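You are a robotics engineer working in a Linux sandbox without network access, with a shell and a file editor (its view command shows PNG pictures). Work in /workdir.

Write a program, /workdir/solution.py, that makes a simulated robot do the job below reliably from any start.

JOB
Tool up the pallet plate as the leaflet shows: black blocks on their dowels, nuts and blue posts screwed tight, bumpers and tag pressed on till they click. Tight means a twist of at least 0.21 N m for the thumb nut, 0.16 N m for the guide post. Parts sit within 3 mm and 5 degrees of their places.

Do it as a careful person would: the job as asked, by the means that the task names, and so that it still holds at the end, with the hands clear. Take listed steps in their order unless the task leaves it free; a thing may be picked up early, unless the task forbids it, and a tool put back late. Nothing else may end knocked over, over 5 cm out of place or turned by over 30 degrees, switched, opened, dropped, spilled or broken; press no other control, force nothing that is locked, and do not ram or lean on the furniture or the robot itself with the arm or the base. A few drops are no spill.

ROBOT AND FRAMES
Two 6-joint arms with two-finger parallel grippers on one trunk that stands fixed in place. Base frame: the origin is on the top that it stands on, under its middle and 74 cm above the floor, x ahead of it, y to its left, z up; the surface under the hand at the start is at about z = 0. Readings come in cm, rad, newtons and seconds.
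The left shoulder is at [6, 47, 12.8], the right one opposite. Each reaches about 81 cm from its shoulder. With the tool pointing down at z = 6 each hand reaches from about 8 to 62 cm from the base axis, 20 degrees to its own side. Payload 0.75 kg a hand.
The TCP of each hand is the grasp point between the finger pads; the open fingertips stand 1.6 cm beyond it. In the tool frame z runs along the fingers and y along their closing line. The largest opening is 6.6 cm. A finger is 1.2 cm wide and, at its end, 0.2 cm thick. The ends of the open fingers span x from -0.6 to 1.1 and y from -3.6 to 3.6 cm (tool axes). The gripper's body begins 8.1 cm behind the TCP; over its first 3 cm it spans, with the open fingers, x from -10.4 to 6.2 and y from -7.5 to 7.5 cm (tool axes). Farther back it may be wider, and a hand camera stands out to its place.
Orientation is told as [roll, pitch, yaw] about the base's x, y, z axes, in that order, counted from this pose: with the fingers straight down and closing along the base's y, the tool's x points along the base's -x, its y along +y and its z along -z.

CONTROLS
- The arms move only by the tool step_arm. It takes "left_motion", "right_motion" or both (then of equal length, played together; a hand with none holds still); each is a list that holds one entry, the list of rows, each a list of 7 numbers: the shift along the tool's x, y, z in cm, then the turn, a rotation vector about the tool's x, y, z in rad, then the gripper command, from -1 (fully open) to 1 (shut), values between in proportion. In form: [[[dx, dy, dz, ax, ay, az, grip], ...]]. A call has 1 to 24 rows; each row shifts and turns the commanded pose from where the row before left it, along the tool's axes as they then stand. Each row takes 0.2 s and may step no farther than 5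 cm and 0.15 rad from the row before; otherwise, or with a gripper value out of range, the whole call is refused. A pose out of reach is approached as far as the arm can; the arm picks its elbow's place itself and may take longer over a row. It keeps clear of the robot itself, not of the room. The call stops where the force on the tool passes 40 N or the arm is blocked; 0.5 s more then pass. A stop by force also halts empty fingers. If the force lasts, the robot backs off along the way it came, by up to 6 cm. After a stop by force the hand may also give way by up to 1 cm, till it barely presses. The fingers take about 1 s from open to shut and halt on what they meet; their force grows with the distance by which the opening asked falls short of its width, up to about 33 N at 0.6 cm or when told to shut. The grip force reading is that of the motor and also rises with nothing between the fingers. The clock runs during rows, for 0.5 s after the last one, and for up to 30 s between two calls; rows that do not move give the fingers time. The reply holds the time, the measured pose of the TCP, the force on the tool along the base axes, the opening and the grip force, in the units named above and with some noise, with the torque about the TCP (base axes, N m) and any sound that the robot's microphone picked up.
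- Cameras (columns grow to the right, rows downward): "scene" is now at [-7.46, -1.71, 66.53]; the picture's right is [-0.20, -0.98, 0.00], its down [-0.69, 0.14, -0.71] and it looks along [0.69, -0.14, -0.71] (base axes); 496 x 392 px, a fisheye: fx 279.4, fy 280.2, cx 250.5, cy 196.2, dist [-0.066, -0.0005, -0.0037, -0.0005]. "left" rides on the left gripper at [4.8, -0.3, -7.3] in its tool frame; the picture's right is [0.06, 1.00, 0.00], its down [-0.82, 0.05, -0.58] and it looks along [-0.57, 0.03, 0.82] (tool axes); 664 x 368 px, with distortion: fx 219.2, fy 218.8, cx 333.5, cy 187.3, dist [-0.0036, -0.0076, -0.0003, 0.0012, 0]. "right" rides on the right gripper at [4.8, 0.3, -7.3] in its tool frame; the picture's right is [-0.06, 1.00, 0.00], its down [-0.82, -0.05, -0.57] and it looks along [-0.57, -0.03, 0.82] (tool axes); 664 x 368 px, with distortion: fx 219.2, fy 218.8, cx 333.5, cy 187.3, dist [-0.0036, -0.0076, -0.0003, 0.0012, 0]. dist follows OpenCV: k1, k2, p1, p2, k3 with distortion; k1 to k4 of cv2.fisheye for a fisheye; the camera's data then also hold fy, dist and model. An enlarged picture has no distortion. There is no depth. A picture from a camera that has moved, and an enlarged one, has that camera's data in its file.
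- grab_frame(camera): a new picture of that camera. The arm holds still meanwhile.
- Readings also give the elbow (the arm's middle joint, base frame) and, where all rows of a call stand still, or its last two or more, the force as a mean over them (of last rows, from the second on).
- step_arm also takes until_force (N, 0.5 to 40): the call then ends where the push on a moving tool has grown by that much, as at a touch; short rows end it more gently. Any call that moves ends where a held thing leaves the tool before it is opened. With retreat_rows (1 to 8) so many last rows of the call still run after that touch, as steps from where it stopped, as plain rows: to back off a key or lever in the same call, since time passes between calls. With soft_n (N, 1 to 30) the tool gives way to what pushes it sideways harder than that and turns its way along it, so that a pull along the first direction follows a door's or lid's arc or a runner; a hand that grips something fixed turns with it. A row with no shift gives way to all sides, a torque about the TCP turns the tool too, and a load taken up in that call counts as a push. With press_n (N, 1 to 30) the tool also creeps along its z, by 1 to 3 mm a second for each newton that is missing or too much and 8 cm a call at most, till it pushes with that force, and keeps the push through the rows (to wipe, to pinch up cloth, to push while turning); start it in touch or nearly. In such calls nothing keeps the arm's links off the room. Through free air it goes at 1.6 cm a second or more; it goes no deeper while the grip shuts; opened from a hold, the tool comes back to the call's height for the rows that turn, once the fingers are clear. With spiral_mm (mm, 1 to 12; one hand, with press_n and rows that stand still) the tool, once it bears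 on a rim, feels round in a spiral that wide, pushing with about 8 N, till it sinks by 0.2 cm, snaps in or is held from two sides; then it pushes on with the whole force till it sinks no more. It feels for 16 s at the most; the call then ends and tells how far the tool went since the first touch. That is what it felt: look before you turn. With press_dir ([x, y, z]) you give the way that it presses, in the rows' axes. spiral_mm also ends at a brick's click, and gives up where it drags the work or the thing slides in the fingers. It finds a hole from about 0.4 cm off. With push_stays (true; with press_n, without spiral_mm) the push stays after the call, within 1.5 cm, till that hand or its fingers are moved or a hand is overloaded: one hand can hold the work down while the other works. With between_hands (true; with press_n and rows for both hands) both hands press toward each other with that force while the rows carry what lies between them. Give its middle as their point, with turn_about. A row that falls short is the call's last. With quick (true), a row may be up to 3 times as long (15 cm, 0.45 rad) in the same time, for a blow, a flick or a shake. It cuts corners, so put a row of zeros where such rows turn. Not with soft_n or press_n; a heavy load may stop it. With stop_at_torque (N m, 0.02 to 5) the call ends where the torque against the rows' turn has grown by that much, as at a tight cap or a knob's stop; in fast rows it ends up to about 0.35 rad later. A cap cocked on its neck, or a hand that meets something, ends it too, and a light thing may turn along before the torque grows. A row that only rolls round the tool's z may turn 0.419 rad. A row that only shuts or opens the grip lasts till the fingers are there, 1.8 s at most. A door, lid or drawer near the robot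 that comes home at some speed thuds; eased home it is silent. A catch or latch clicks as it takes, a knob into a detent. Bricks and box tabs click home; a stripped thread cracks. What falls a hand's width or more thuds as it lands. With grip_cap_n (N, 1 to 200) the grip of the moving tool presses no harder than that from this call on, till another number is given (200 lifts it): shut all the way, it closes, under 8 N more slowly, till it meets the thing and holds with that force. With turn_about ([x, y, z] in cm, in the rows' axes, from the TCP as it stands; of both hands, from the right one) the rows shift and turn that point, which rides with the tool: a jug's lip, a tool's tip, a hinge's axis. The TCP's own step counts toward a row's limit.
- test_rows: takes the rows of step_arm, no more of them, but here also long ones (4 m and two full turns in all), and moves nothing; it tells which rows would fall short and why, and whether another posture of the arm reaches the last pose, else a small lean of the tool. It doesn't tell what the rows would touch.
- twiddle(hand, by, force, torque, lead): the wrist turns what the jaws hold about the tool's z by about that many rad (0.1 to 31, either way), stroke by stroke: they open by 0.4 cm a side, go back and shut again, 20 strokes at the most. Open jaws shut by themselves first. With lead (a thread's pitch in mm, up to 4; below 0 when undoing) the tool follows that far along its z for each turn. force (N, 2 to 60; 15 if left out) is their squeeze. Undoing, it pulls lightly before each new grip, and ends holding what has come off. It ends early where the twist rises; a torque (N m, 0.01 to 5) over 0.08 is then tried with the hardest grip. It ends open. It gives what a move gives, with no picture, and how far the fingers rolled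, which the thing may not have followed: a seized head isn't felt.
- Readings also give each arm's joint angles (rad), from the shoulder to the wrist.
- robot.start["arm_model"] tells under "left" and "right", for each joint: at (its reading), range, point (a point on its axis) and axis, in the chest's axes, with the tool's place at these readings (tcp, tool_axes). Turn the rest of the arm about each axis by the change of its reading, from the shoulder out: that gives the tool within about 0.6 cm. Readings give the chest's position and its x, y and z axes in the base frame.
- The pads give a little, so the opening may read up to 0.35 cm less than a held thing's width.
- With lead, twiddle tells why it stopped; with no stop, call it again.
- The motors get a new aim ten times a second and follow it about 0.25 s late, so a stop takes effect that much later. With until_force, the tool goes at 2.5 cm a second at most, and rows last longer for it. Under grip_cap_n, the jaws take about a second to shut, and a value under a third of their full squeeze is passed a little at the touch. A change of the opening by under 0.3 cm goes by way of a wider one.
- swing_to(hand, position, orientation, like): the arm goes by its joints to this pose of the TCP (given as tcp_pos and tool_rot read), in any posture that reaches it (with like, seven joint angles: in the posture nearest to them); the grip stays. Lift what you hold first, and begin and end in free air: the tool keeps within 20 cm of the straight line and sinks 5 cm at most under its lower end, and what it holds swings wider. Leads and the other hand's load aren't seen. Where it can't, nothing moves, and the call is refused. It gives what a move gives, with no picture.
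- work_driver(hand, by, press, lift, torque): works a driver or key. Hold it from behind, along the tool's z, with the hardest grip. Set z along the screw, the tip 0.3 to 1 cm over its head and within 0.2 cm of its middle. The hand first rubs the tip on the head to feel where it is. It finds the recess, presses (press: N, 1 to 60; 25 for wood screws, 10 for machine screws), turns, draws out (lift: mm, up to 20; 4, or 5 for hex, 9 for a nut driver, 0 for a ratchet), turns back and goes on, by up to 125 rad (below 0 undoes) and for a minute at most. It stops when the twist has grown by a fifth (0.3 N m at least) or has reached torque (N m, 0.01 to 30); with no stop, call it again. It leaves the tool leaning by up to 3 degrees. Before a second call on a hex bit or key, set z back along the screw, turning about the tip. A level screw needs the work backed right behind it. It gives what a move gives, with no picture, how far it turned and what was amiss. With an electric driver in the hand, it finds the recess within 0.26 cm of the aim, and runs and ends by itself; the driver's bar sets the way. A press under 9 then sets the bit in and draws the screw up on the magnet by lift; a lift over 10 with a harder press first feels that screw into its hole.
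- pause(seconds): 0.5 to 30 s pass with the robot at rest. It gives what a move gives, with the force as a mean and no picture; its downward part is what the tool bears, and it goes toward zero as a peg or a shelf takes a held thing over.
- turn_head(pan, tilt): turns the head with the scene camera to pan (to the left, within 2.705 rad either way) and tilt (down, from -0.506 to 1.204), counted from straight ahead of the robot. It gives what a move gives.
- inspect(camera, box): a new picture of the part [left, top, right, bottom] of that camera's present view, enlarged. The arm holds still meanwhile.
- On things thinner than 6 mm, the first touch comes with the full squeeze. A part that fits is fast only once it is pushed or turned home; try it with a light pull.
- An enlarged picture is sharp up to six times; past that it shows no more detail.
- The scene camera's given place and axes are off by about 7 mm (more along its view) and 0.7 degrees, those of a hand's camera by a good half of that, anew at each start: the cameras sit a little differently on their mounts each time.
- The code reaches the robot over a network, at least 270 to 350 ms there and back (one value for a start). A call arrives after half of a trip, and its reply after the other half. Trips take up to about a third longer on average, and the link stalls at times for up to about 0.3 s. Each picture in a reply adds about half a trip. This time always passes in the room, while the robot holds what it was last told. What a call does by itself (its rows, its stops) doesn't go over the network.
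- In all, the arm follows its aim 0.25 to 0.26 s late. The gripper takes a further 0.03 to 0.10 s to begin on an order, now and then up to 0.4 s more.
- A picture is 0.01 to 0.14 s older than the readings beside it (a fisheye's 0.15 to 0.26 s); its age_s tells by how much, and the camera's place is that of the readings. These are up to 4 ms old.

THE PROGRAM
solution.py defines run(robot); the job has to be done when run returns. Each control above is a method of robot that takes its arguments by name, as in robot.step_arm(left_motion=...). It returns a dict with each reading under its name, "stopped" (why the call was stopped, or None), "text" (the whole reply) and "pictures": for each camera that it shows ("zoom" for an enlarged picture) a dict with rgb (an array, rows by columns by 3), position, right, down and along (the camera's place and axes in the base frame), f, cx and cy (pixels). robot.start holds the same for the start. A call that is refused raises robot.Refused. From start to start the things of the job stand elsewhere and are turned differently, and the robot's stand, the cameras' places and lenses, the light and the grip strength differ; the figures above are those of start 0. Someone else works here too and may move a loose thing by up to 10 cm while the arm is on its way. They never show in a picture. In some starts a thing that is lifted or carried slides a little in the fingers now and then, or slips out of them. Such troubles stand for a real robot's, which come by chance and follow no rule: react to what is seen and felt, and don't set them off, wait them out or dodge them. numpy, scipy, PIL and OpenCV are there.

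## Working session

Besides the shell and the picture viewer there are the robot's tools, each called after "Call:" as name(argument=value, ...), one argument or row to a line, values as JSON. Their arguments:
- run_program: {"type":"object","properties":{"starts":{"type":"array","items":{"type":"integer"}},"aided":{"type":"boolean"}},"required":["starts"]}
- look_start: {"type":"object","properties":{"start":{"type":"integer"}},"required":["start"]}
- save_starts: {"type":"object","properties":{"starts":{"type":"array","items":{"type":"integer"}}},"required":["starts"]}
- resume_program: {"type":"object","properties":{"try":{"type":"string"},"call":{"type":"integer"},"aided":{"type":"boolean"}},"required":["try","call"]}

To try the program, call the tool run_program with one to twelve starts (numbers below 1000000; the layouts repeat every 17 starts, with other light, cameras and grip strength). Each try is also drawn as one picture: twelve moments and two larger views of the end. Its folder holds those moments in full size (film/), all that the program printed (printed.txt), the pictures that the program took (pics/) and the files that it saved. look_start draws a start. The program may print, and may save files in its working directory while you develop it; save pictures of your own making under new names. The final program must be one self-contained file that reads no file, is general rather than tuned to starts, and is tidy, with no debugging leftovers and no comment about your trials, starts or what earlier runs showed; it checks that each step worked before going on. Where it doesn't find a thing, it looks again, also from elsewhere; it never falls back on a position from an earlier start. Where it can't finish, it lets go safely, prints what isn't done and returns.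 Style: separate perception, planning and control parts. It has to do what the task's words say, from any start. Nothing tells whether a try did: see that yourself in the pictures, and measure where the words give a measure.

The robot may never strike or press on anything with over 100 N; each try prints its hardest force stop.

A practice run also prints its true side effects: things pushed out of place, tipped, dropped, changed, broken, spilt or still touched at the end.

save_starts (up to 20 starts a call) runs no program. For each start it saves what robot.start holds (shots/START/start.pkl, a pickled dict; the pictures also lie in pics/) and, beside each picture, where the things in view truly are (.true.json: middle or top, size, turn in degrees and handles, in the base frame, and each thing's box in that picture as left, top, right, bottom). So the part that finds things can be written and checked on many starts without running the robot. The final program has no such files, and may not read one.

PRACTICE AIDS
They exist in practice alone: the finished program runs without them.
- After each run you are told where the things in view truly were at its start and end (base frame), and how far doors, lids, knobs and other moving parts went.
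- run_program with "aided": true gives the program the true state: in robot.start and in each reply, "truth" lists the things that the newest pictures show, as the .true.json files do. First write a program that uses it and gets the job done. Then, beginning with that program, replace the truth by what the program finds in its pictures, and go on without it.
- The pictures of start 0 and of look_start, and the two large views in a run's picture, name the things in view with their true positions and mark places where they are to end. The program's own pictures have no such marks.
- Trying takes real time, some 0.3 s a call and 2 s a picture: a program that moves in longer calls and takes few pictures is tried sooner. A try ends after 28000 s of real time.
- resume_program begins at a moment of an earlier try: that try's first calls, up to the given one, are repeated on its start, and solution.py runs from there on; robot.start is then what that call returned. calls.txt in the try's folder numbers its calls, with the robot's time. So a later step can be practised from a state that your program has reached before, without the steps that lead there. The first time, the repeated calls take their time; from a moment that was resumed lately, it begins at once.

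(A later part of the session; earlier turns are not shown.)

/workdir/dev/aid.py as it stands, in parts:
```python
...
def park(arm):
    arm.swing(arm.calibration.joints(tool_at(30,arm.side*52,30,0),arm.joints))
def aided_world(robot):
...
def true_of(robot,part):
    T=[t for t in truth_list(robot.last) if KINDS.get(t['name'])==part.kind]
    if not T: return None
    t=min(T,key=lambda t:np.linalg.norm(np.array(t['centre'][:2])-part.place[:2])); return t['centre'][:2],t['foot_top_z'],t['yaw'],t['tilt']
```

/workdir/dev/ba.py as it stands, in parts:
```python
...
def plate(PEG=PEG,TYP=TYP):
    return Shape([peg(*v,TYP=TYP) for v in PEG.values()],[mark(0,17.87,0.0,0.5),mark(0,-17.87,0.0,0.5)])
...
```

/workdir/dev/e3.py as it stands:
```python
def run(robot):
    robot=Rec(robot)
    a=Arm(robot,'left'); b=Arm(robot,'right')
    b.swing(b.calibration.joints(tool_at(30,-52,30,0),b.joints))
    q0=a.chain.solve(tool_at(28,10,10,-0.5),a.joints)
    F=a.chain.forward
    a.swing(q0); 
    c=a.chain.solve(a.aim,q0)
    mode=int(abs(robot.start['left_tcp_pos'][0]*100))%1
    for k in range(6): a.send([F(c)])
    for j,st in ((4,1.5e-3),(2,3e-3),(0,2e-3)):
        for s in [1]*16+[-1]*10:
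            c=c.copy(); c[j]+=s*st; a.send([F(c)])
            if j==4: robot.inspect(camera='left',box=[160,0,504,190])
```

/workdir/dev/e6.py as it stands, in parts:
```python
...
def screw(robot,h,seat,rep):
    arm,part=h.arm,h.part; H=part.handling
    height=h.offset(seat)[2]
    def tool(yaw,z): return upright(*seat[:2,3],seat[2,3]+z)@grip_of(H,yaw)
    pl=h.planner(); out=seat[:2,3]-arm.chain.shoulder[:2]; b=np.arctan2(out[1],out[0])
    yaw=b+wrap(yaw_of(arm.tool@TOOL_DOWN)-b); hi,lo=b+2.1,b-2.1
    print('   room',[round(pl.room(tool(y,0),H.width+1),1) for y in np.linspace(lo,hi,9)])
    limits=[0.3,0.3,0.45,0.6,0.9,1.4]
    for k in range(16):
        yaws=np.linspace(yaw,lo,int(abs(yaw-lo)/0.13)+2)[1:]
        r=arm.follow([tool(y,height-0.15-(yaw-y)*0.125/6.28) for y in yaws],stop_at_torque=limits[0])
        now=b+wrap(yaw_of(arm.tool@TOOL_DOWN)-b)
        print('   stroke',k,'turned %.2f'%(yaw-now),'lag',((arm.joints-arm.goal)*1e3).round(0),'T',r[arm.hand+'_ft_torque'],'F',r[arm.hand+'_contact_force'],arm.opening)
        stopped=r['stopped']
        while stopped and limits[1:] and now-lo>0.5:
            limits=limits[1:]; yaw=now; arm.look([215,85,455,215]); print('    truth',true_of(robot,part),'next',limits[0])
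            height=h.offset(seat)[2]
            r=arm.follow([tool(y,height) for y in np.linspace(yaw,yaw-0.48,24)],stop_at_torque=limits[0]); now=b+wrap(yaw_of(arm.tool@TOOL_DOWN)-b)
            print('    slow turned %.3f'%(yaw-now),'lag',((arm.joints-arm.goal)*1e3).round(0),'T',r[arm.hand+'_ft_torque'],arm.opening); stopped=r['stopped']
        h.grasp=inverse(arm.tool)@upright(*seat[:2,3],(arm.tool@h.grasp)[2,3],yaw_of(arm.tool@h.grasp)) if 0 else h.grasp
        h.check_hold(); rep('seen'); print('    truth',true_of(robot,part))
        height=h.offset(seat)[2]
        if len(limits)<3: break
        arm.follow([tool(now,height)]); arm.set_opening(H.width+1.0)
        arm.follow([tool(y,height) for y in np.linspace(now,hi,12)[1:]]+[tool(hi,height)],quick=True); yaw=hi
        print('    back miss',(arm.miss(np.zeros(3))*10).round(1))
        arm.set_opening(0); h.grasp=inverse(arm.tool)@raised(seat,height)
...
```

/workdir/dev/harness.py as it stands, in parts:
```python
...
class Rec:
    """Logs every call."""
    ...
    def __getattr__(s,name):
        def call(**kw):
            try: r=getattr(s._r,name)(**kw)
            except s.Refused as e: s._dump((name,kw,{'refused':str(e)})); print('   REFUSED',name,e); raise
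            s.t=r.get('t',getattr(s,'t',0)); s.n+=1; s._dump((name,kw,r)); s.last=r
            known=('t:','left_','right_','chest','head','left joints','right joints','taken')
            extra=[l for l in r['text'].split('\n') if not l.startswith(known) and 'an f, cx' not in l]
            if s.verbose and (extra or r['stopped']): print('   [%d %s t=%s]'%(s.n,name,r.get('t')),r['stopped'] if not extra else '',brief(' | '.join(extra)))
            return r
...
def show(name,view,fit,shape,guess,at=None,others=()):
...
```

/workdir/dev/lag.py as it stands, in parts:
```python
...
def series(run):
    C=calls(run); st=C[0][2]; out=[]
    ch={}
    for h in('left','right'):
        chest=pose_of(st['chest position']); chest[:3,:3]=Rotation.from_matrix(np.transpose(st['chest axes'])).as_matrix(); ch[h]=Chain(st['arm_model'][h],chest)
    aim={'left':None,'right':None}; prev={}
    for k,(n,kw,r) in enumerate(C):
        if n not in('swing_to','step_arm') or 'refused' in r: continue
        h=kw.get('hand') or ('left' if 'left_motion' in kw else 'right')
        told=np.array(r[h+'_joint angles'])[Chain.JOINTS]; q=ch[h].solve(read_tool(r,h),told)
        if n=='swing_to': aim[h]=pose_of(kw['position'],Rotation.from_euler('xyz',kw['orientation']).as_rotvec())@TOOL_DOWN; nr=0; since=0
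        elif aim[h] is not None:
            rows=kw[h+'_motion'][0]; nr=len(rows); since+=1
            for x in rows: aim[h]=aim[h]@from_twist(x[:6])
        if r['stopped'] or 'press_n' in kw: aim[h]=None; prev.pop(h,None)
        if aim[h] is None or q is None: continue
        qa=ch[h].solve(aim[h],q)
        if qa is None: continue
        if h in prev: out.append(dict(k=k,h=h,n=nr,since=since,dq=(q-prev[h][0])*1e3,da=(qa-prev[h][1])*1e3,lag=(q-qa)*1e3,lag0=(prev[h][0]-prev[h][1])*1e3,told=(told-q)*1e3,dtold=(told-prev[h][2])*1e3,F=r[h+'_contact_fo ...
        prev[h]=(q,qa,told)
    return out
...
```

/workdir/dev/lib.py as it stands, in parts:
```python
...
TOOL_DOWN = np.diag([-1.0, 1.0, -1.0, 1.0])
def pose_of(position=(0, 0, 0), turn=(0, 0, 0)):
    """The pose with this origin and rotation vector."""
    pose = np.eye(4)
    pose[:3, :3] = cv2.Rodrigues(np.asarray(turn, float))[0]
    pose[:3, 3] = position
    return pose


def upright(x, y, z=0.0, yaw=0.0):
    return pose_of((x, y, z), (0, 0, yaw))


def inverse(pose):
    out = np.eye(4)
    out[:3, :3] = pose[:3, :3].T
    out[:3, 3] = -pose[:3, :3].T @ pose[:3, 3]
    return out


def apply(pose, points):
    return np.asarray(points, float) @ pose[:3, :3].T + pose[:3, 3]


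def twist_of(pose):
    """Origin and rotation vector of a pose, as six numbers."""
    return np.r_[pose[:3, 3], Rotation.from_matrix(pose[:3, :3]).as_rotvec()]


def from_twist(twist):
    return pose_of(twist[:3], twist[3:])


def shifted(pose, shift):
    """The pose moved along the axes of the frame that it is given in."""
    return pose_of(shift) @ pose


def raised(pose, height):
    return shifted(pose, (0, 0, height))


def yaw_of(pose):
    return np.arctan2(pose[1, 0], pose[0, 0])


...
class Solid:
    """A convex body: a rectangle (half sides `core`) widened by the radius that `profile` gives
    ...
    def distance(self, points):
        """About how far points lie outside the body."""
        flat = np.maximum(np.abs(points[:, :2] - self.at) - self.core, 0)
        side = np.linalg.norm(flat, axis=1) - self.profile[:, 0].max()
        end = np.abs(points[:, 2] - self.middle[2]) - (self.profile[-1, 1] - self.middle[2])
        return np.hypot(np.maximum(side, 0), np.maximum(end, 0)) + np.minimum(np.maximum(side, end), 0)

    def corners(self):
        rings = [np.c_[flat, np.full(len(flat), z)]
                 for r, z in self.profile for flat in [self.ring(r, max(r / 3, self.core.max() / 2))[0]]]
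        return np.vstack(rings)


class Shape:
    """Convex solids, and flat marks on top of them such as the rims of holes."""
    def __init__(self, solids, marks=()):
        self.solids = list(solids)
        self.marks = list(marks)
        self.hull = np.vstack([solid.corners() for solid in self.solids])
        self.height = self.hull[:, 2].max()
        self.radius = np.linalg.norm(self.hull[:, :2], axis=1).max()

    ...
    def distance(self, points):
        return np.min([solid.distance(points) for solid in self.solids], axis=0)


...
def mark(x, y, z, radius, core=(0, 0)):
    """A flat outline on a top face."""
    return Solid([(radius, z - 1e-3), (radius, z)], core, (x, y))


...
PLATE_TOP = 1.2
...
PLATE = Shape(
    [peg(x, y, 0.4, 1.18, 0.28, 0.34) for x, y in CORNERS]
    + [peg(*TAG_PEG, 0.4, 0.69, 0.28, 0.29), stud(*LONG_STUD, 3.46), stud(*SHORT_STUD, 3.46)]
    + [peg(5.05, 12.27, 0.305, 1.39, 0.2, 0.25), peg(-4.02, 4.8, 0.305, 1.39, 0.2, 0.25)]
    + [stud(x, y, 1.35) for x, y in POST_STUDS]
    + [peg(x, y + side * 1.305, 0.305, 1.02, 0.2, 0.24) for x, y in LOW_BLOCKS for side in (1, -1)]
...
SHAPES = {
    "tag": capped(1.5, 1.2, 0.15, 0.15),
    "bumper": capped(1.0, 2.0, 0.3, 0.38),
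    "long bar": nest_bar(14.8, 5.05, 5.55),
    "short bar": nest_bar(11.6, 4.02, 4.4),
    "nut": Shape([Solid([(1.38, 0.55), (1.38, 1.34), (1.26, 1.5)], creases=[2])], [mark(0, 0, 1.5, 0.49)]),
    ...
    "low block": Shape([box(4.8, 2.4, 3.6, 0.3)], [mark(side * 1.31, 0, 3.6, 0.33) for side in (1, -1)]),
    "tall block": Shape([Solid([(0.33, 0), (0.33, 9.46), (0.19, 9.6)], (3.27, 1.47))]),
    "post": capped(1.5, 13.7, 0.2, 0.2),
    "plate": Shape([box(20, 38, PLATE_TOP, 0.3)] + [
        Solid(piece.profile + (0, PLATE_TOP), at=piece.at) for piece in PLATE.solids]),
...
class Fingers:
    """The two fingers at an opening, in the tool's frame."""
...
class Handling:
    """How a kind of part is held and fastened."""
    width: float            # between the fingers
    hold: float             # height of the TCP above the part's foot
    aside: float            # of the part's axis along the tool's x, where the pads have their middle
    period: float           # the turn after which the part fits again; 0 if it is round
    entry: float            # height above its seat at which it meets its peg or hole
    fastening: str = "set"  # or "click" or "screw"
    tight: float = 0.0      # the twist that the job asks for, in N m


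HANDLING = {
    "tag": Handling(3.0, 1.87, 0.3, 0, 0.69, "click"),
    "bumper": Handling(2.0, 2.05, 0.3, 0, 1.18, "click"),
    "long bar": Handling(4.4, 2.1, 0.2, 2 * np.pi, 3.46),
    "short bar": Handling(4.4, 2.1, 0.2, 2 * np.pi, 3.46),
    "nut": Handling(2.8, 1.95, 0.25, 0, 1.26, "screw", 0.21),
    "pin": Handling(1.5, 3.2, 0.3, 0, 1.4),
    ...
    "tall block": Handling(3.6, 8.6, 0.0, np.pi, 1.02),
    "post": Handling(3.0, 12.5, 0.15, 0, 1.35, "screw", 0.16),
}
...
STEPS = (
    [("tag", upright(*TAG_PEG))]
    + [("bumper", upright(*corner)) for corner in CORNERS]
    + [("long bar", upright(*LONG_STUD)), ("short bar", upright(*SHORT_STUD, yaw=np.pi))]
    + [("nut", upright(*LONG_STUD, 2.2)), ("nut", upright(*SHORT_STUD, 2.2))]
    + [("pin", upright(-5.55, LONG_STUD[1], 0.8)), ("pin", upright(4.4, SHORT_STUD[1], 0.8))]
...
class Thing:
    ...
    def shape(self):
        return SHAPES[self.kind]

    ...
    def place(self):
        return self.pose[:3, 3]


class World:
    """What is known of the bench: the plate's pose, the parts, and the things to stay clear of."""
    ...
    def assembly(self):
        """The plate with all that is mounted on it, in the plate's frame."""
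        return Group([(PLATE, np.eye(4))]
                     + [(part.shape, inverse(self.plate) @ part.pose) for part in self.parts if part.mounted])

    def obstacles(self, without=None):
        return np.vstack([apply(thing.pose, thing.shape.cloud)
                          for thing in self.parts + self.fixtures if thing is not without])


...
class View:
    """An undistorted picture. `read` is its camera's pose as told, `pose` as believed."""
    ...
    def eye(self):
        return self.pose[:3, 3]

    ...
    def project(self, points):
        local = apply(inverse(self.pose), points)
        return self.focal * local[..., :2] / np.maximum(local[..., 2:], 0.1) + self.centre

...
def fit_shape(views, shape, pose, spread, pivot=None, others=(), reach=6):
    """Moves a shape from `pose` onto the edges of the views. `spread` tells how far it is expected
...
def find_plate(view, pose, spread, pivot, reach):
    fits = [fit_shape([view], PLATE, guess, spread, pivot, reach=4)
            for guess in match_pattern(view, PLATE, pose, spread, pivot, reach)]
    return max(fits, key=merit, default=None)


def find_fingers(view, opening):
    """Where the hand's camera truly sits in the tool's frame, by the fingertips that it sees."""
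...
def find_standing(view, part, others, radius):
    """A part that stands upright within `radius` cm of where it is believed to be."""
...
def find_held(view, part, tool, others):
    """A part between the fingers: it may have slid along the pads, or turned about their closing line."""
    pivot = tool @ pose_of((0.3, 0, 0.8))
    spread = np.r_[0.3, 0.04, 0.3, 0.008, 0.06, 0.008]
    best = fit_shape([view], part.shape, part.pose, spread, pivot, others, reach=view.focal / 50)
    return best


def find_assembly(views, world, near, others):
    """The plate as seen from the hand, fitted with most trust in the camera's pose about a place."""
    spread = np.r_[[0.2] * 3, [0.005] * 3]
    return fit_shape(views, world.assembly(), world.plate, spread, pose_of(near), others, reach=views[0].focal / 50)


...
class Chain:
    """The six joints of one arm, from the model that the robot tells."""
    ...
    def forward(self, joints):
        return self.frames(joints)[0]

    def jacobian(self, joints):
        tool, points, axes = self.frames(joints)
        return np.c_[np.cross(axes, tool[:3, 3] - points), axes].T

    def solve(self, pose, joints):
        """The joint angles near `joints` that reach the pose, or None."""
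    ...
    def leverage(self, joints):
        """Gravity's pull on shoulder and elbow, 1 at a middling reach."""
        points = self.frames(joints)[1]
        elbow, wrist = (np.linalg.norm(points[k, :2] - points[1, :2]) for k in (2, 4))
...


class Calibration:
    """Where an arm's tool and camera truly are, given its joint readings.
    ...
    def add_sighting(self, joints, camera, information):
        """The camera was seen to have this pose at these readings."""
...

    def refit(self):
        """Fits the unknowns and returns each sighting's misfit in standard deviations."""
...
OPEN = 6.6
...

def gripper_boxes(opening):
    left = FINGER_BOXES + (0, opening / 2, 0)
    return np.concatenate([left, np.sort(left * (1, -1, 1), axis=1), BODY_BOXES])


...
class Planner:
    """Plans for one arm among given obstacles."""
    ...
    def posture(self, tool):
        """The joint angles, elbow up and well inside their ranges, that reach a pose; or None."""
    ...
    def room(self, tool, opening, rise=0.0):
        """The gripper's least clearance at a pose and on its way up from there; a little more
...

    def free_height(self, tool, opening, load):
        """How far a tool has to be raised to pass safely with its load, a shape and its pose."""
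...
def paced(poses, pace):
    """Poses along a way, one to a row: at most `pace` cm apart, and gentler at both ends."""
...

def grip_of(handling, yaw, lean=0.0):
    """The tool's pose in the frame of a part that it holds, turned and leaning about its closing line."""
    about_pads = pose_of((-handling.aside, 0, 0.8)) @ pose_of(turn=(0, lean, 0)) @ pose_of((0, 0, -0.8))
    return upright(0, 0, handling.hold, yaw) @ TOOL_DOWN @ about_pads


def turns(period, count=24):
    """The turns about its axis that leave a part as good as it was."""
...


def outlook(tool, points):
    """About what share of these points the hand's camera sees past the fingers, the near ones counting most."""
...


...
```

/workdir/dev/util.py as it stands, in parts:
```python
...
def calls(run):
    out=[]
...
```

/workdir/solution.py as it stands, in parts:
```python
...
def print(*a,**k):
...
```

View /workdir/view/m.png

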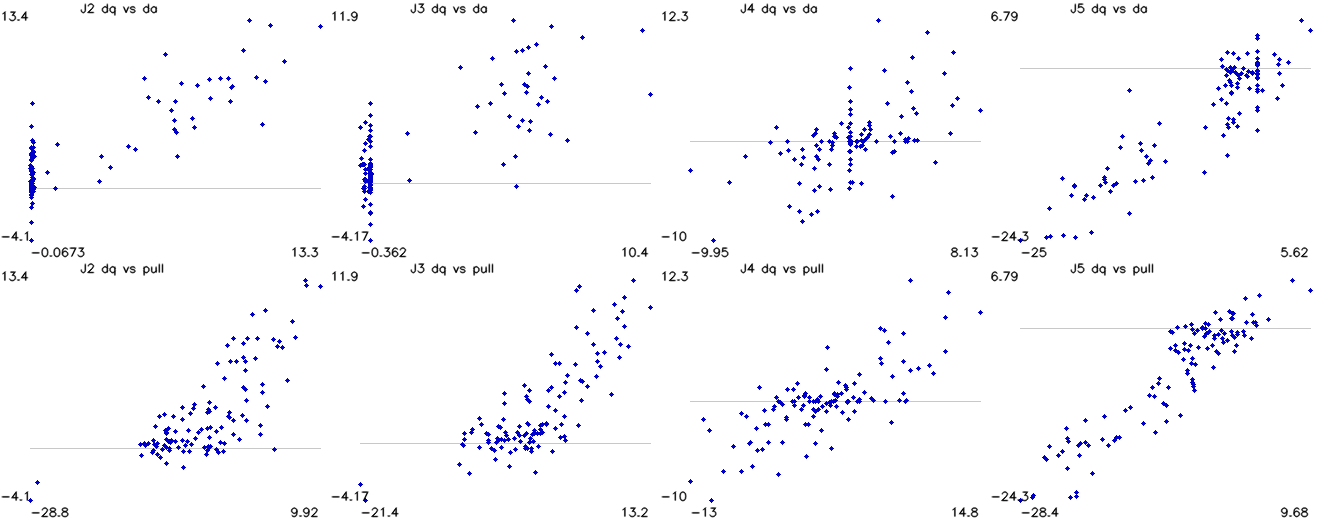

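```bash
cd /workdir
cat > dev/build.py <<'E'
import glob,sys
text=''.join(open(f).read() for f in sorted(glob.glob('/workdir/dev/src/*.py')))
if 'final' in sys.argv[2:]: text=''.join(l for l in text.splitlines(True) if not l.rstrip().endswith('# dbg'))
open(sys.argv[1] if len(sys.argv)>1 else '/workdir/dev/lib.py','w').write(text)
E
python3 - <<'E'
import re
p='/workdir/dev/src/20_shapes.py'; s=open(p).read()
s=s.replace('''    "tall block": Shape([Solid([(0.33, 0), (0.33, 9.46), (0.19, 9.6)], (3.27, 1.47))]),
''','''    "tall block": Shape([Solid([(0.4, 0), (0.4, 8.68), (0.2, 9.35), (-0.2, 9.6)], (3.2, 1.4))],
                        [mark(side * 1.91, 0, 9.6, 0.66) for side in (1, -1)]),
''')
open(p,'w').write(s)
p='/workdir/dev/src/25_world.py'; s=open(p).read()
s=s.replace('Handling(2.8, 1.95, 0.25,','Handling(2.8, 1.95, 0.05,').replace('Handling(3.0, 12.5, 0.15,','Handling(3.0, 12.5, 0.05,')
open(p,'w').write(s)
E
cat > dev/src/70_arm.py <<'E'


# ======================================================================================
# Control: one arm
# ======================================================================================

class Setback(Exception):
    """A step did not work out; it may be tried anew."""


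def read_tool(reply, hand):
    turn = Rotation.from_euler("xyz", reply[hand + "_tool_rot"]).as_rotvec()
    return pose_of(reply[hand + "_tcp_pos"], turn) @ TOOL_DOWN


def zoom_box(pixels, size, least):
    """The part of a picture that holds these pixels and is at least so wide."""
    low, high = pixels.min(axis=0), pixels.max(axis=0)
    half = np.minimum(np.maximum((high - low) / 2, least / 2 * size / size[0]), size / 2)
    middle = np.clip((low + high) / 2, half, size - half)
    return [int(round(value)) for value in (*(middle - half), *(middle + half))]


class Arm:
    """Moves a tool to true poses. A joint sags and sticks short of its aim, so each aim is set
    beyond the goal by the joint's friction band and against its sag. What error is left is
    trimmed out from the readings. The `add_` methods gather rows, and `run` plays them."""

    BAND = np.array([4.5, 10.0, 8.0, 1.5, 1.5, 5.0]) * 1e-3
    SAG = np.array([0.017, 0.009])

    def __init__(self, robot, hand):
        self.robot, self.hand = robot, hand
        start = robot.start
        chest = pose_of(start["chest position"])
        chest[:3, :3] = Rotation.from_matrix(np.transpose(start["chest axes"])).as_matrix()
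        self.chain = Chain(start["arm_model"][hand], chest)
        self.side = np.sign(self.chain.shoulder[1])
        self.lens = View(start["pictures"][hand])
        self.calibration = Calibration(self.chain, inverse(read_tool(start, hand)) @ self.lens.read)
        self.grip = -1.0
        self.rows = []
        self.reply = self.joints = None
        self.aim = self.goal = self.heading = self.trim = self.anchored = None
        self.note(start)
        self.lose_aim()

    @property
    def tool(self):
        return self.calibration.tool(self.joints)

    @property
    def wanted(self):
        return self.calibration.tool(self.goal)

    @property
    def opening(self):
        return self.reply[self.hand + "_width"]

    @property
    def twist(self):
        """The torque with which the wrist turns clockwise, seen from above, with its own friction."""
        return self.reply[self.hand + "_ft_torque"][2]

    @property
    def roll(self):
        """The wrist's turn about the tool's z from the middle of its range."""
        return self.goal[5] * self.chain.handedness[5]

    def note(self, reply):
        self.reply = reply
        told = np.array(reply[self.hand + "_joint angles"])[Chain.JOINTS]
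        solved = self.chain.solve(read_tool(reply, self.hand), told)
        self.joints = told if solved is None else solved
        return reply

    def command(self, goal):
        sag = np.r_[0, self.SAG * self.chain.leverage(goal), 0, 0, 0]
        return self.chain.forward(goal - sag + self.BAND * self.heading + self.trim)

    def lose_aim(self):
        """A call that is stopped leaves an aim that holds the tool about where it is."""
        self.goal, self.heading, self.trim = self.joints, np.zeros(6), np.zeros(6)
        self.aim, self.anchored = self.command(self.joints), False

    def swing(self, goal):
        """Goes through free air by the joints, which also tells the aim anew."""
        self.heading, self.trim = np.clip((goal - self.joints) / 0.01, -1, 1), np.zeros(6)
        aim = self.command(goal)
        turn = Rotation.from_matrix((aim @ TOOL_DOWN)[:3, :3]).as_euler("xyz")
        self.note(self.robot.swing_to(hand=self.hand, position=aim[:3, 3].tolist(), orientation=turn.tolist(),
                                      like=np.insert(goal, 2, 0).tolist()))
        self.aim, self.goal, self.anchored = aim, goal, True

    def add_step(self, step):
        self.rows.append([*map(float, step), self.grip])
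        self.aim = self.aim @ from_twist(step)

    def add_aim(self, aim):
        start = self.aim
        step = twist_of(inverse(start) @ aim)
        pieces = int(max(np.linalg.norm(step[:3]) / 4.9, np.linalg.norm(step[3:]) / 0.148)) + 1
        for k in range(1, pieces + 1):
            self.add_step(twist_of(inverse(self.aim) @ start @ from_twist(step * k / pieces)))

    def add_path(self, path, lead_on=True):
        """One row for each of these true poses. With `lead_on` the aims make up for the friction."""
        goals = [self.goal]
        for pose in path:
            goals.append(self.calibration.joints(pose, goals[-1]))
            if goals[-1] is None:
                raise Setback("a pose is out of reach")
        for goal in goals[1:]:
            self.heading = np.clip(self.heading + (goal - self.goal) / 1.5e-3, -1, 1) * lead_on
            self.goal = goal
            self.add_aim(self.command(goal))

    def add_roll(self, angle, pace=0.41):
        rows = int(abs(angle) / pace) + 1
        for _ in range(rows):
            self.add_step(np.r_[0, 0, 0, 0, 0, angle / rows])
        self.goal = self.goal + np.r_[0, 0, 0, 0, 0, angle] * self.chain.handedness

    def add_opening(self, opening):
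        self.grip = grip_for(opening)
        self.add_step(np.zeros(6))

    def run(self, **options):
        """Plays the gathered rows, in as many calls as it takes, till one is stopped."""
        rows, self.rows = self.rows, []
        for first in range(0, len(rows), 24):
            reply = self.note(self.robot.step_arm(**{self.hand + "_motion": [rows[first:first + 24]]}, **options))
            if reply["stopped"] or "press_n" in options:
                self.lose_aim()
                break
        return self.reply

    def follow(self, path, **options):
        self.add_path(path)
        return self.run(**options)

    def go(self, *poses, pace=1.5):
        """Moves through free air, straight from pose to pose."""
        reply = self.follow(paced([self.wanted, *poses], pace))
        if reply["stopped"]:
            raise Setback("the arm was stopped: " + reply["stopped"])

    def set_opening(self, opening):
        self.add_opening(opening)
        return self.run()

    def miss(self, point):
        """How far a point that rides with the tool is from where it should be."""
        return apply(self.tool, point) - apply(self.wanted, point)

    def wrist_turn(self, point, shift):
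        """The turn of the wrist's joints, which hardly stick, that shifts a point of the tool sideways."""
        rates = self.chain.jacobian(self.joints)
        sweep = (rates[:3] + np.cross(rates[3:].T, self.tool[:3, :3] @ point).T)[:2, 3:5]
        return np.r_[0, 0, 0, np.linalg.solve(sweep.T @ sweep + 4 * np.eye(2), sweep.T @ shift), 0]

    def correct(self, point):
        """Has the next aims make up for the present miss: sideways with the wrist, in height with the arm."""
        miss = self.miss(point)
        self.trim -= self.wrist_turn(point, miss[:2])
        self.trim -= np.linalg.lstsq(self.chain.jacobian(self.joints), np.r_[0, 0, miss[2], 0, 0, 0], rcond=None)[0]

    def settle(self, goal, point, within):
        """Comes down to a pose in steps, with a point of the tool kept as near to its line as wanted."""
        self.go(raised(goal, 0.7), pace=1.2)
        for height in (0.35, 0.15, 0):
            print('      settle', (self.miss(point) * 10).round(1), end='')  # dbg
            self.correct(point)
            if np.linalg.norm(self.miss(point)[:2]) < within or not height:
                self.follow([raised(goal, height), goal])
                return
            self.follow([raised(goal, height + 0.1), raised(goal, height)])

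    def stir(self, point, radii):
        """Circles a point of the tool, by the wrist alone, at these radii, and brings it back."""
        centre = self.trim
        angles = np.arange(len(radii)) * 0.75
        for shift in [*(radii * np.array([np.cos(angles), np.sin(angles)])).T, np.zeros(2)]:
            self.trim = centre + self.wrist_turn(point, shift)
            self.add_aim(self.command(self.goal))
        return self.run()

    def press(self, force, search=0):
        """Pushes straight down; with `search` it feels round for a hole, so many mm wide."""
        more = {"spiral_mm": search} if search else {}
        for _ in range(3):
            self.add_step(np.zeros(6))
        return self.run(press_n=force, press_dir=(-self.aim[2, :3]).tolist(), **more)

    def look(self, box=None, points=None, least=100):
        """An enlarged picture of this part of the hand camera's view, or of these points."""
        if box is None:
            self.lens.pose = self.tool @ self.calibration.mount
            box = zoom_box(self.lens.project(points), self.lens.size, least)
        view = View(self.robot.inspect(camera=self.hand, box=box)["pictures"]["zoom"])
        joints = self.chain.solve(view.read @ inverse(self.calibration.told_mount), self.joints)
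        self.joints = self.joints if joints is None else joints
        view.pose = self.tool @ self.calibration.mount
        for piece in Fingers(self.opening).pieces():
            outline = np.clip(view.project(apply(self.tool, piece)), -4000, 4000)
            cv2.fillConvexPoly(view.blind, cv2.convexHull(np.round(outline).astype(np.int32)), 1)
        view.blind = cv2.dilate(view.blind, np.ones((5, 5), np.uint8))
        return view
E
python3 - <<'E'
p='/workdir/dev/src/55_plan.py'; s=open(p).read()
s=s.replace('''def gripper_boxes(opening):''','''def grip_for(opening):
    return float(np.clip(1 - 2 * opening / OPEN, -1, 1))


def gripper_boxes(opening):''')
open(p,'w').write(s)
E
python3 dev/build.py; cd dev; python3 - <<'E'
from util import *
from lib import *
st=calls('012_start3')[0][2]
for h in('left','right'):
    ch=Chain(st['arm_model'][h],pose_of(st['chest position'])); q=np.array([0,.3,1.5,0,1.3,0]); T=ch.forward(q)
    print(h,ch.handedness,twist_of(inverse(T)@ch.forward(q+np.r_[0,0,0,0,0,1.]*ch.handedness)))
    cal=Calibration(ch,np.eye(4)); pl=Planner(cal,np.zeros((0,3)))
    for py in(-5,0,5):
        out=[]
        for kind,seat in STEPS:
            H=HANDLING[kind]; q=pl.posture(raised(upright(30,py,1.2)@seat@grip_of(H,0.3),H.entry+3))
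            out.append(kind[:5]+(' -' if q is None else ' %.2f'%q[2]))
        print(py,'|'.join(out))
E
```

```text
left [-1.  1.  1. -1.  1. -1.] [ 0.007  0.001 -0.     0.001 -0.     1.   ]
-5 tag 0.99|bumpe 1.42|bumpe 1.87|bumpe -|bumpe -|long  1.43|short 1.02|nut 1.43|nut 1.02|pin 1.57|pin 0.82|low b -|low b -|tall  -|post -|post -
0 tag 1.32|bumpe 1.60|bumpe 2.05|bumpe -|bumpe -|long  1.64|short 1.31|nut 1.64|nut 1.31|pin 1.77|pin 1.16|low b -|low b -|tall  -|post -|post -
5 tag 1.57|bumpe 1.74|bumpe 2.20|bumpe -|bumpe -|long  1.81|short 1.54|nut 1.82|nut 1.54|pin 1.95|pin 1.41|low b -|low b -|tall  -|post 0.68|post 0.98
right [1. 1. 1. 1. 1. 1.] [ 0.01  -0.006 -0.     0.001 -0.     1.   ]
-5 tag 1.54|bumpe -|bumpe -|bumpe 1.74|bumpe 2.20|long  -|short 1.05|nut -|nut 1.04|pin -|pin 0.84|low b 1.55|low b 1.95|tall  1.74|post 1.17|post 1.37
0 tag 1.27|bumpe -|bumpe -|bumpe 1.59|bumpe 2.04|long  -|short 0.59|nut -|nut 0.57|pin -|pin -|low b 1.35|low b 1.76|tall  1.57|post 0.87|post 1.11
5 tag 0.93|bumpe -|bumpe -|bumpe 1.41|bumpe 1.86|long  -|short -|nut -|nut -|pin -|pin -|low b 1.10|low b 1.55|tall  1.36|post -|post 0.73
```

```bash
cd /workdir; python3 - <<'E'
p='/workdir/dev/src/20_shapes.py'; s=open(p).read()
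s=s.replace('''    "plate": Shape([box(20, 38, PLATE_TOP, 0.3)] + [''','''    "holder": Shape([box(4.0, 12.0, 0.8, 0.2)]),
    "plate": Shape([box(20, 38, PLATE_TOP, 0.3)] + [''')
open(p,'w').write(s)
p='/workdir/dev/src/25_world.py'; s=open(p).read()
s=s.replace('''    hold: float             # height of the TCP above the part's foot
''','''    holds: tuple            # heights of the TCP above the part's foot, the best first
''')
import re
s=re.sub(r'Handling\(([\d.]+), ([\d.]+), ',lambda m:'Handling(%s, (%s), '%(m[1],m[2]+',' if m[2]!='12.5' else '10.0, 12.0'),s)
open(p,'w').write(s)
p='/workdir/dev/src/55_plan.py'; s=open(p).read()
s=s.replace('def grip_of(handling, yaw, lean=0.0):','def grip_of(handling, hold, yaw, lean=0.0):').replace('upright(0, 0, handling.hold, yaw)','upright(0, 0, hold, yaw)')
open(p,'w').write(s)
E
sed -n 12,26p dev/src/25_world.py
cat > dev/src/80_job.py <<'E'


def tool_at(x, y, z, yaw):
    return upright(x, y, z, yaw) @ TOOL_DOWN


def calibrate(arm, plate):
    side = arm.side
    calibration = arm.calibration
    stations = [(-3, 9, 17, 0), (-2, 13, 17, -90), (-2, 5, 11, 50), (-1, 4, 10, -50), (-9, 17, 17, -40)]
    for number, (x, y, z, yaw) in enumerate(stations):
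        goal = plate @ tool_at(x, side * y, z - PLATE_TOP, side * np.radians(yaw))
        arm.swing(calibration.joints(goal, arm.joints))
        if calibration.seat is None:
            view = arm.look([215, 85, 455, 215])
            view.pose, view.blind = calibration.mount, np.zeros_like(view.blind)
            seat, score = find_fingers(view, arm.opening)
            if score > 0.7:
                calibration.seat = seat
                calibration.refit()
            print("fingers", seat, score)  # dbg
        view = arm.look([60, 0, 604, 300])
        spread = np.r_[[0.9] * 3, [0.05] * 3] * (1, 0.4, 0.25, 0.2, 0.2)[number]
        fit = find_plate(view, plate, spread, view.pose, 60 if number == 0 else 25)
        calibration.add_sighting(arm.joints, plate @ inverse(fit.pose) @ view.pose, fit.information)
        misfit = calibration.refit()
    print(arm.hand, misfit, calibration.values)  # dbg


class Hand:
    """An arm at work in the world: it fetches parts and fits them."""

    ROLL_END = 2.85
    LEAD = 0.125

    def __init__(self, arm, world):
        self.arm, self.world = arm, world
        self.part = self.grasp = None

    def planner(self, without=None):
        return Planner(self.arm.calibration, self.world.obstacles(without or self.part))

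    @property
    def held(self):
        """The pose of the part in the hand."""
        return self.arm.tool @ self.grasp

    def holding_at(self, pose):
        """The tool's pose that gives the held part this one."""
        return pose @ inverse(self.grasp)

    def travel(self, goal, opening=None):
        arm, planner = self.arm, self.planner()
        posture = planner.posture(goal)
        if posture is None:
            raise Setback("a pose is out of reach")
        if not arm.anchored:
            arm.swing(arm.joints)
        load = self.part and (self.part.shape, self.grasp)
        way = planner.way(arm.goal, posture, max(arm.opening, opening or 0), load)
        if opening:
            arm.grip = grip_for(opening)
        arm.trim[:] = 0
        arm.go(*way[1:], pace=3.0)

    def grips(self, part):
        """The ways to take a part, best first, each with its worth."""
        planner, handling = self.planner(part), part.handling
        opening = min(handling.width + 2.0, OPEN)
        options = []
        for (rank, hold), yaw in itertools.product(enumerate(handling.holds), turns(min(handling.period, np.pi))):
            grip = grip_of(handling, hold, yaw)
            posture = planner.posture(part.pose @ grip)
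            if posture is not None:
                options.append((planner.room(part.pose @ grip, opening, 6) - 0.1 * abs(posture[5]) - 0.3 * rank, grip))
        return sorted(options, key=lambda option: -option[0])

    def seatings(self, part, grip, seat):
        planner, handling = self.planner(part), part.handling
        options = []
        for turn in turns(handling.period):
            pose = seat @ upright(0, 0, 0, turn)
            tool = pose @ grip
            posture = planner.posture(raised(tool, handling.entry + 2))
            if posture is not None:
                facing = 1.5 * outlook(tool, apply(self.world.plate, [piece.middle for piece in PLATE.solids + PLATE.marks]))
                roll = posture[5] * planner.calibration.chain.handedness[5]
                ease = 0.1 * abs(roll) + (0.5 * max(roll - 0.5, 0) if handling.fastening == "screw" else 0)
                options.append((planner.room(tool, handling.width + 1, 6) - ease + facing, pose))
        if handling.fastening == "screw" and options:
            if min(planner.room(seat @ upright(0, 0, 0, turn) @ grip, handling.width + 0.8) for turn in turns(0)) < 0.1:
                return []
        return sorted(options, key=lambda option: -option[0])

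    def take(self, part, grip):
        arm, handling = self.arm, part.handling
        hover = max(part.shape.height - grip[2, 3] + 4.5, 3.0)
        self.travel(raised(part.pose @ grip, hover), min(handling.width + 2.0, OPEN))
        view = arm.look(points=np.vstack([apply(part.pose, part.shape.hull) + step
                                          for step in ((1.5, 1.5, 0), (-1.5, -1.5, 0), (1.5, -1.5, 0), (-1.5, 1.5, 0))]))
        fit = find_standing(view, part, self.world.others(part), 1.5)
        show('take ' + part.kind, view, fit, part.shape, part.pose)  # dbg
        if fit.score < 0.35:
            raise Setback("not found")
        part.pose = upright(*fit.pose[:3, 3], yaw_of(fit.pose))
        tool = part.pose @ grip
        arm.go(raised(tool, hover - 1.5))
        arm.settle(tool, np.array([0, 0, 0.8]), 0.15)
        arm.set_opening(0)
        print('   width', arm.opening, 'miss', arm.miss(np.zeros(3)) * 10)  # dbg
        self.part, self.grasp = part, inverse(arm.tool) @ part.pose
        self.grasp[1, 3] = 0
        arm.go(raised(tool, 2.5), pace=1.0)
        self.check_hold()

    def check_hold(self, also=None):
        arm, part = self.arm, self.part
        if arm.opening < part.handling.width - 0.5:
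            raise Setback("the part has left the fingers")
        points = apply(self.held, part.shape.hull)
        view = arm.look(points=points if also is None else np.vstack([points, also]), least=170)
        part.pose = self.held
        fit = find_held(view, part, arm.tool, [])
        show('held ' + part.kind, view, fit, part.shape, part.pose)  # dbg
        part.pose = fit.pose
        self.grasp = inverse(arm.tool) @ fit.pose
        print('   grasp', self.grasp[:3, 3], np.degrees(self.grasp[:2, 2]).round(1), arm.opening)  # dbg
        return view

    def sight(self, seat):
        """Looks at the seat from beside it, with the part out of the way. Returns it as seen from there."""
        arm, part, world, planner = self.arm, self.part, self.world, self.planner()
        over = self.holding_at(raised(seat, part.handling.entry + 2.0))
        aside = part.handling.width / 2 + 2.0
        steps = [(-2.0, aside), (-2.0, -aside)] if part.handling.period else [(-aside, 0), (-2.0, aside), (-2.0, -aside)]
        stands = [shifted(over, np.r_[over[:2, :2] @ step, 0]) for step in steps] + [over]
        stands = [raised(stand, planner.free_height(stand, arm.opening, (part.shape, self.grasp))) for stand in stands]
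        stands = [stand for stand in stands if planner.posture(stand) is not None]
        if not stands:
            raise Setback("the seat is out of reach")
        self.travel(min(stands[:-1] or stands, key=lambda stand: round(stand[2, 3] - over[2, 3])))
        self.check_hold()
        targets, pose = world.targets(part.shape, seat)
        others = [(part.shape, self.held)]
        close = arm.look(points=apply(pose, targets.hull), least=150)
        wide = arm.look([90, 0, 574, 270])
        fit = find_assembly([wide, close], world, seat[:3, 3], others)
        show('plate', wide, fit, world.assembly(), world.plate, seat, others)  # dbg
        seat, pose = (fit.pose @ inverse(world.plate) @ it for it in (seat, pose))
        fit = fit_shape([close], targets, pose, np.r_[0.15, 0.15, 0.02, 1e-4, 1e-4, 0.003], seat,
                        others + world.others(part), close.focal / 70)
        show('target', close, fit, targets, pose, seat, others + world.others(part))  # dbg
        if fit.score > 0.4:
            seat = fit.pose @ inverse(pose) @ seat
        return upright(*seat[:3, 3], yaw_of(seat))

    def offset(self, seat):
        """Where the held part's foot is, counted from its seat."""
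        return self.held[:3, 3] - seat[:3, 3]

    def lower(self, seat, height, pace=0.2):
        """Lowers the part gently. Tells whether it got there, or was held up on the way."""
        arm = self.arm
        while True:
            start = arm.wanted
            left = (start @ self.grasp)[2, 3] - seat[2, 3] - height
            step = min(left, 2 * pace)
            arm.follow([raised(start, -step / 2), raised(start, -step)])
            lag = arm.miss(self.grasp[:3, 3])[2]
            print('    lowered', (self.offset(seat) * 10).round(1), 'lag %.1f' % (lag * 10), arm.reply[arm.hand + '_contact_force'])  # dbg
            if lag > 0.2 or left < 2 * pace:
                return lag <= 0.2

    def roll_back(self, seat):
        """Takes a new grip on a screwed part, with the wrist turned all the way back."""
        arm, handling = self.arm, self.part.handling
        foot = upright(*seat[:2, 3], self.held[2, 3])
        hold = min(handling.holds, key=lambda hold: abs(hold - self.grasp[2, 3]))
        arm.add_opening(handling.width + 0.8)
        arm.trim[:5] -= 0.5 * (arm.joints - arm.goal)[:5]
        arm.add_path([foot @ grip_of(handling, hold, yaw_of(arm.wanted @ TOOL_DOWN))], lead_on=False)
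        arm.add_roll(-self.ROLL_END - arm.roll)
        arm.add_opening(0)
        arm.run()
        self.grasp = inverse(arm.tool) @ foot

    def release(self):
        arm, part = self.arm, self.part
        arm.set_opening(min(part.handling.width + 1.2, OPEN))
        self.part = None
        arm.go(raised(arm.wanted, part.shape.height - self.grasp[2, 3] + 5.0))
E
python3 - <<'E'
p='/workdir/dev/src/25_world.py'; s=open(p).read()
s=s.replace('''    def obstacles(self, without=None):''','''    def targets(self, shape, seat):
        """The pegs, or else the holes, that a part meets at its seat: as one shape, and its pose."""
        def met(pieces, pose):
            tops = [(*piece.at, piece.profile[-1, 1]) for piece in pieces]
            spots = apply(inverse(seat) @ pose, tops)
            return [piece for piece, spot in zip(pieces, spots)
                    if spot[2] > 0.3 and shape.distance(np.array([[*spot[:2], 0.7]]))[0] < 0]

        for part in self.parts:
            if part.mounted and part.shape.marks and not met(PLATE.solids, self.plate):
                if holes := met(part.shape.marks, part.pose):
                    return Shape([], holes), part.pose
        return Shape(met(PLATE.solids, self.plate)), self.plate

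    def obstacles(self, without=None):''')
open(p,'w').write(s)
p='/workdir/dev/src/10_geometry.py'; s=open(p).read()
s=s.replace("self.hull = np.vstack([solid.corners() for solid in self.solids])","self.hull = np.vstack([solid.corners() for solid in self.solids or self.marks])")
open(p,'w').write(s)
p='/workdir/dev/harness.py'; s=open(p).read()
s=s.replace("if not l.startswith(known) and 'an f, cx' not in l]","if not l.startswith(known+('stops so far',)) and 'an f, cx' not in l]")
open(p,'w').write(s)
E
cat > dev/e7.py <<'E'
def rep(h,seat,s): 
    arm=h.arm; print('   ',s,(h.offset(seat)*10).round(1),'tilt',np.degrees(h.held[:2,2]).round(1),arm.reply[arm.hand+'_contact_force'],arm.opening,arm.robot.t)
def attempt(h,seat,err):
    arm,H=h.arm,h.part.handling; pt=h.grasp[:3,3]
    goal=h.holding_at(shifted(seat,(*err,H.entry+0.35)))
    arm.go(raised(goal,1.2)); arm.settle(goal,pt,0.08); rep(h,seat,'hover')
    deep=H.entry-(0.45 if h.part.kind!='tag' else 0.3)
    if h.lower(seat,deep): return 'direct'
    z=h.offset(seat)[2]
    if z<deep+0.1: return 'direct'
    for radii in (np.linspace(0.08,0.3,20),np.linspace(0.3,0.5,22)):
        arm.stir(pt,radii); rep(h,seat,'stirred')
        if h.offset(seat)[2]<z-0.12 and (h.lower(seat,deep) or h.offset(seat)[2]<deep+0.1): return 'stirred %.1f'%radii[-1]
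    return None
def screw(robot,h,seat):
    arm,part=h.arm,h.part
    for k in range(14):
        z=h.offset(seat)[2]; r0=arm.roll
        arm.add_roll(h.ROLL_END-arm.roll); r=arm.run(stop_at_torque=0.2)
        print('   stroke',k,'turned %.2f'%(arm.roll-r0),'dz %.1f'%((h.offset(seat)[2]-z)*10),'off',(h.offset(seat)*10).round(1),'grasp',h.grasp[:3,3],'T',arm.twist,'F',r[arm.hand+'_contact_force'],arm.opening,robot.t)
        if r['stopped']: break
        h.roll_back(seat)
        if arm.opening<2: return
    h.check_hold(); rep(h,seat,'seen'); print('    truth',true_of(robot,part))
    h.roll_back(seat)
    for k in range(7):
        q=arm.joints[5]; arm.add_roll(0.05 if k<5 else 0.4,0.05); arm.run(); print('    slow: moved %.3f lag %.3f T %.2f'%(arm.joints[5]-q,arm.joints[5]-arm.goal[5],arm.twist),arm.opening)
    h.check_hold(); rep(h,seat,'seen'); print('    truth',true_of(robot,part))
    arm.add_roll(-0.02); arm.run(); print('    T',arm.twist)
def run(robot):
    robot=Rec(robot)
    try: job(robot)
    except Exception: print(traceback.format_exc())
def job(robot):
    arms={h:Arm(robot,h) for h in('left','right')}
    for a in arms.values(): park(a)
    w=aided_world(robot); y=round(w.plate[1,3])
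    left=robot.start['left_tcp_pos'][0]*100%2<1 if y>0 else y==0
    left=y==0 or (y>0 and any(p.kind=='tag' and p.place[0]>52 and p.place[1]>39 for p in w.parts))
    TODO=['long bar','nut','pin'] if left else ['tall block','post']
    arm=arms['left' if left else 'right']; calibrate(arm,w.plate); h=Hand(arm,w); done=[]
    rng=np.random.default_rng(abs(y)+left)
    for kind,seat in STEPS:
        if kind not in TODO or (kind in done and kind!='post'): continue
        seat=w.plate@seat; opts=[]
        for part in w.parts:
            if part.kind!=kind or part.mounted: continue
            G=h.grips(part)
            for hold in part.handling.holds:
                for worth,grip in [g for g in G if abs(g[1][2,3]-hold)<.01][:2]:
                    s=h.seatings(part,grip,seat)
                    if s: opts.append((min(worth,s[0][0])+0.3*(worth+s[0][0]),h,part,grip,s[0][1]))
        print('==',kind,seat[:3,3],len(opts),'t',robot.t)
        if not opts: continue
        worth,h,part,grip,seat=max(opts,key=lambda o:o[0]); H=part.handling; print('   worth',worth,grip[2,3])
        if kind in('pin','nut'):
            for d in ((7,0),(-2,8)):
                T=part.pose@grip; h.travel(shifted(T,np.r_[T[:2,:2]@d,4.0]),6.6); v=arm.look(points=apply(part.pose,part.shape.hull),least=110)
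                show('side',v,find_standing(v,part,w.others(part),1.5),part.shape,part.pose)
        for again in range(3):
            try: h.take(part,grip); break
            except Setback as e: print('   SETBACK',e); h.part=None; arm.set_opening(6.6); part.pose[2,3]=0 if kind!='post' else .8
        if 'bar' in kind:
            v=arm.look(points=apply(part.pose,part.shape.hull))
            fs=[fit_shape([v],part.shape,part.pose@upright(0,0,0,t),np.r_[[.1]*3,[.01]*3],reach=3) for t in (0,np.pi)]
            if fs[1].score>fs[0].score: h.grasp=h.grasp@upright(0,0,0,np.pi)
        errs=[0] if 'bar' in kind or kind in done else [0,.15,.25,.25,.35,0]
        done.append(kind); nominal=seat; n=0
        while n<len(errs)+3:
            seat=h.sight(nominal); an=rng.uniform(0,6.28); err=(errs+[0]*3)[n]*np.array([np.cos(an),np.sin(an)]); n+=1
            res=attempt(h,seat,err); h.check_hold(); rep(h,seat,'RESULT err %s %s'%((err*10).round(1),res))
            if res and n>=len(errs): break
            arm.go(raised(arm.wanted,2.5),pace=0.8)
        if 'bar' in kind: arm.follow([raised(arm.wanted,-d) for d in (.4,.8,1.2)])
        h.lower(seat,-0.3); rep(h,seat,'down')
        if H.fastening=='screw': screw(robot,h,seat)
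        else: h.check_hold(); rep(h,seat,'seen')
        h.release(); part.pose=seat
        v=arm.look(points=apply(part.pose,part.shape.hull),least=250)
        f=fit_shape([v],part.shape,seat,np.r_[[.3]*3,[.02]*3],others=w.others(part),reach=v.focal/40)
        show('placed',v,f,part.shape,seat); print('   truth',true_of(robot,part))
        part.mounted=True; part.pose=nominal
E
dev/mk.sh dev/aid.py dev/e7.py; cd dev; python3 - <<'E'
from util import *
from lib import *
w=World(); w.plate=upright(30,5,1.2)
for kind,seat in STEPS:
    t,p=w.targets(SHAPES[kind],w.plate@seat); print(kind,[x.at for x in t.solids+t.marks]); w.parts.append(Thing(kind,w.plate@seat,True))
E
```

```text
    tight: float = 0.0      # the twist that the job asks for, in N m


HANDLING = {
    "tag": Handling(3.0, (1.87,), 0.3, 0, 0.69, "click"),
    "bumper": Handling(2.0, (2.05,), 0.3, 0, 1.18, "click"),
    "long bar": Handling(4.4, (2.1,), 0.2, 2 * np.pi, 3.46),
    "short bar": Handling(4.4, (2.1,), 0.2, 2 * np.pi, 3.46),
    "nut": Handling(2.8, (1.95,), 0.05, 0, 1.26, "screw", 0.21),
    "pin": Handling(1.5, (3.2,), 0.3, 0, 1.4),
    "low block": Handling(2.4, (3.0,), 0.2, np.pi, 1.02),
    "tall block": Handling(3.6, (8.6,), 0.0, np.pi, 1.02),
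    "post": Handling(3.0, (10.0, 12.0), 0.05, 0, 1.35, "screw", 0.16),
}

tag [array([-7.945,  0.26 ])]
bumper [array([ 8.45, 17.51])]
bumper [array([-8.45, 17.51])]
bumper [array([  8.45, -17.51])]
bumper [array([ -8.45, -17.51])]
long bar [array([ 0.  , 12.27]), array([ 5.05, 12.27])]
short bar [array([0. , 4.8]), array([-4.02,  4.8 ])]
nut [array([ 0.  , 12.27])]
nut [array([0. , 4.8])]
pin [array([-5.55,  0.  ])]
pin [array([-4.4,  0. ])]
low block [array([ 7.636, -9.29 ]), array([  7.636, -11.9  ])]
low block [array([-7.636, -9.29 ]), array([ -7.636, -11.9  ])]
tall block [array([  1.91, -12.6 ]), array([ -1.91, -12.6 ])]
post [array([ 3.32, -3.56])]
post [array([-3.32, -3.56])]
```

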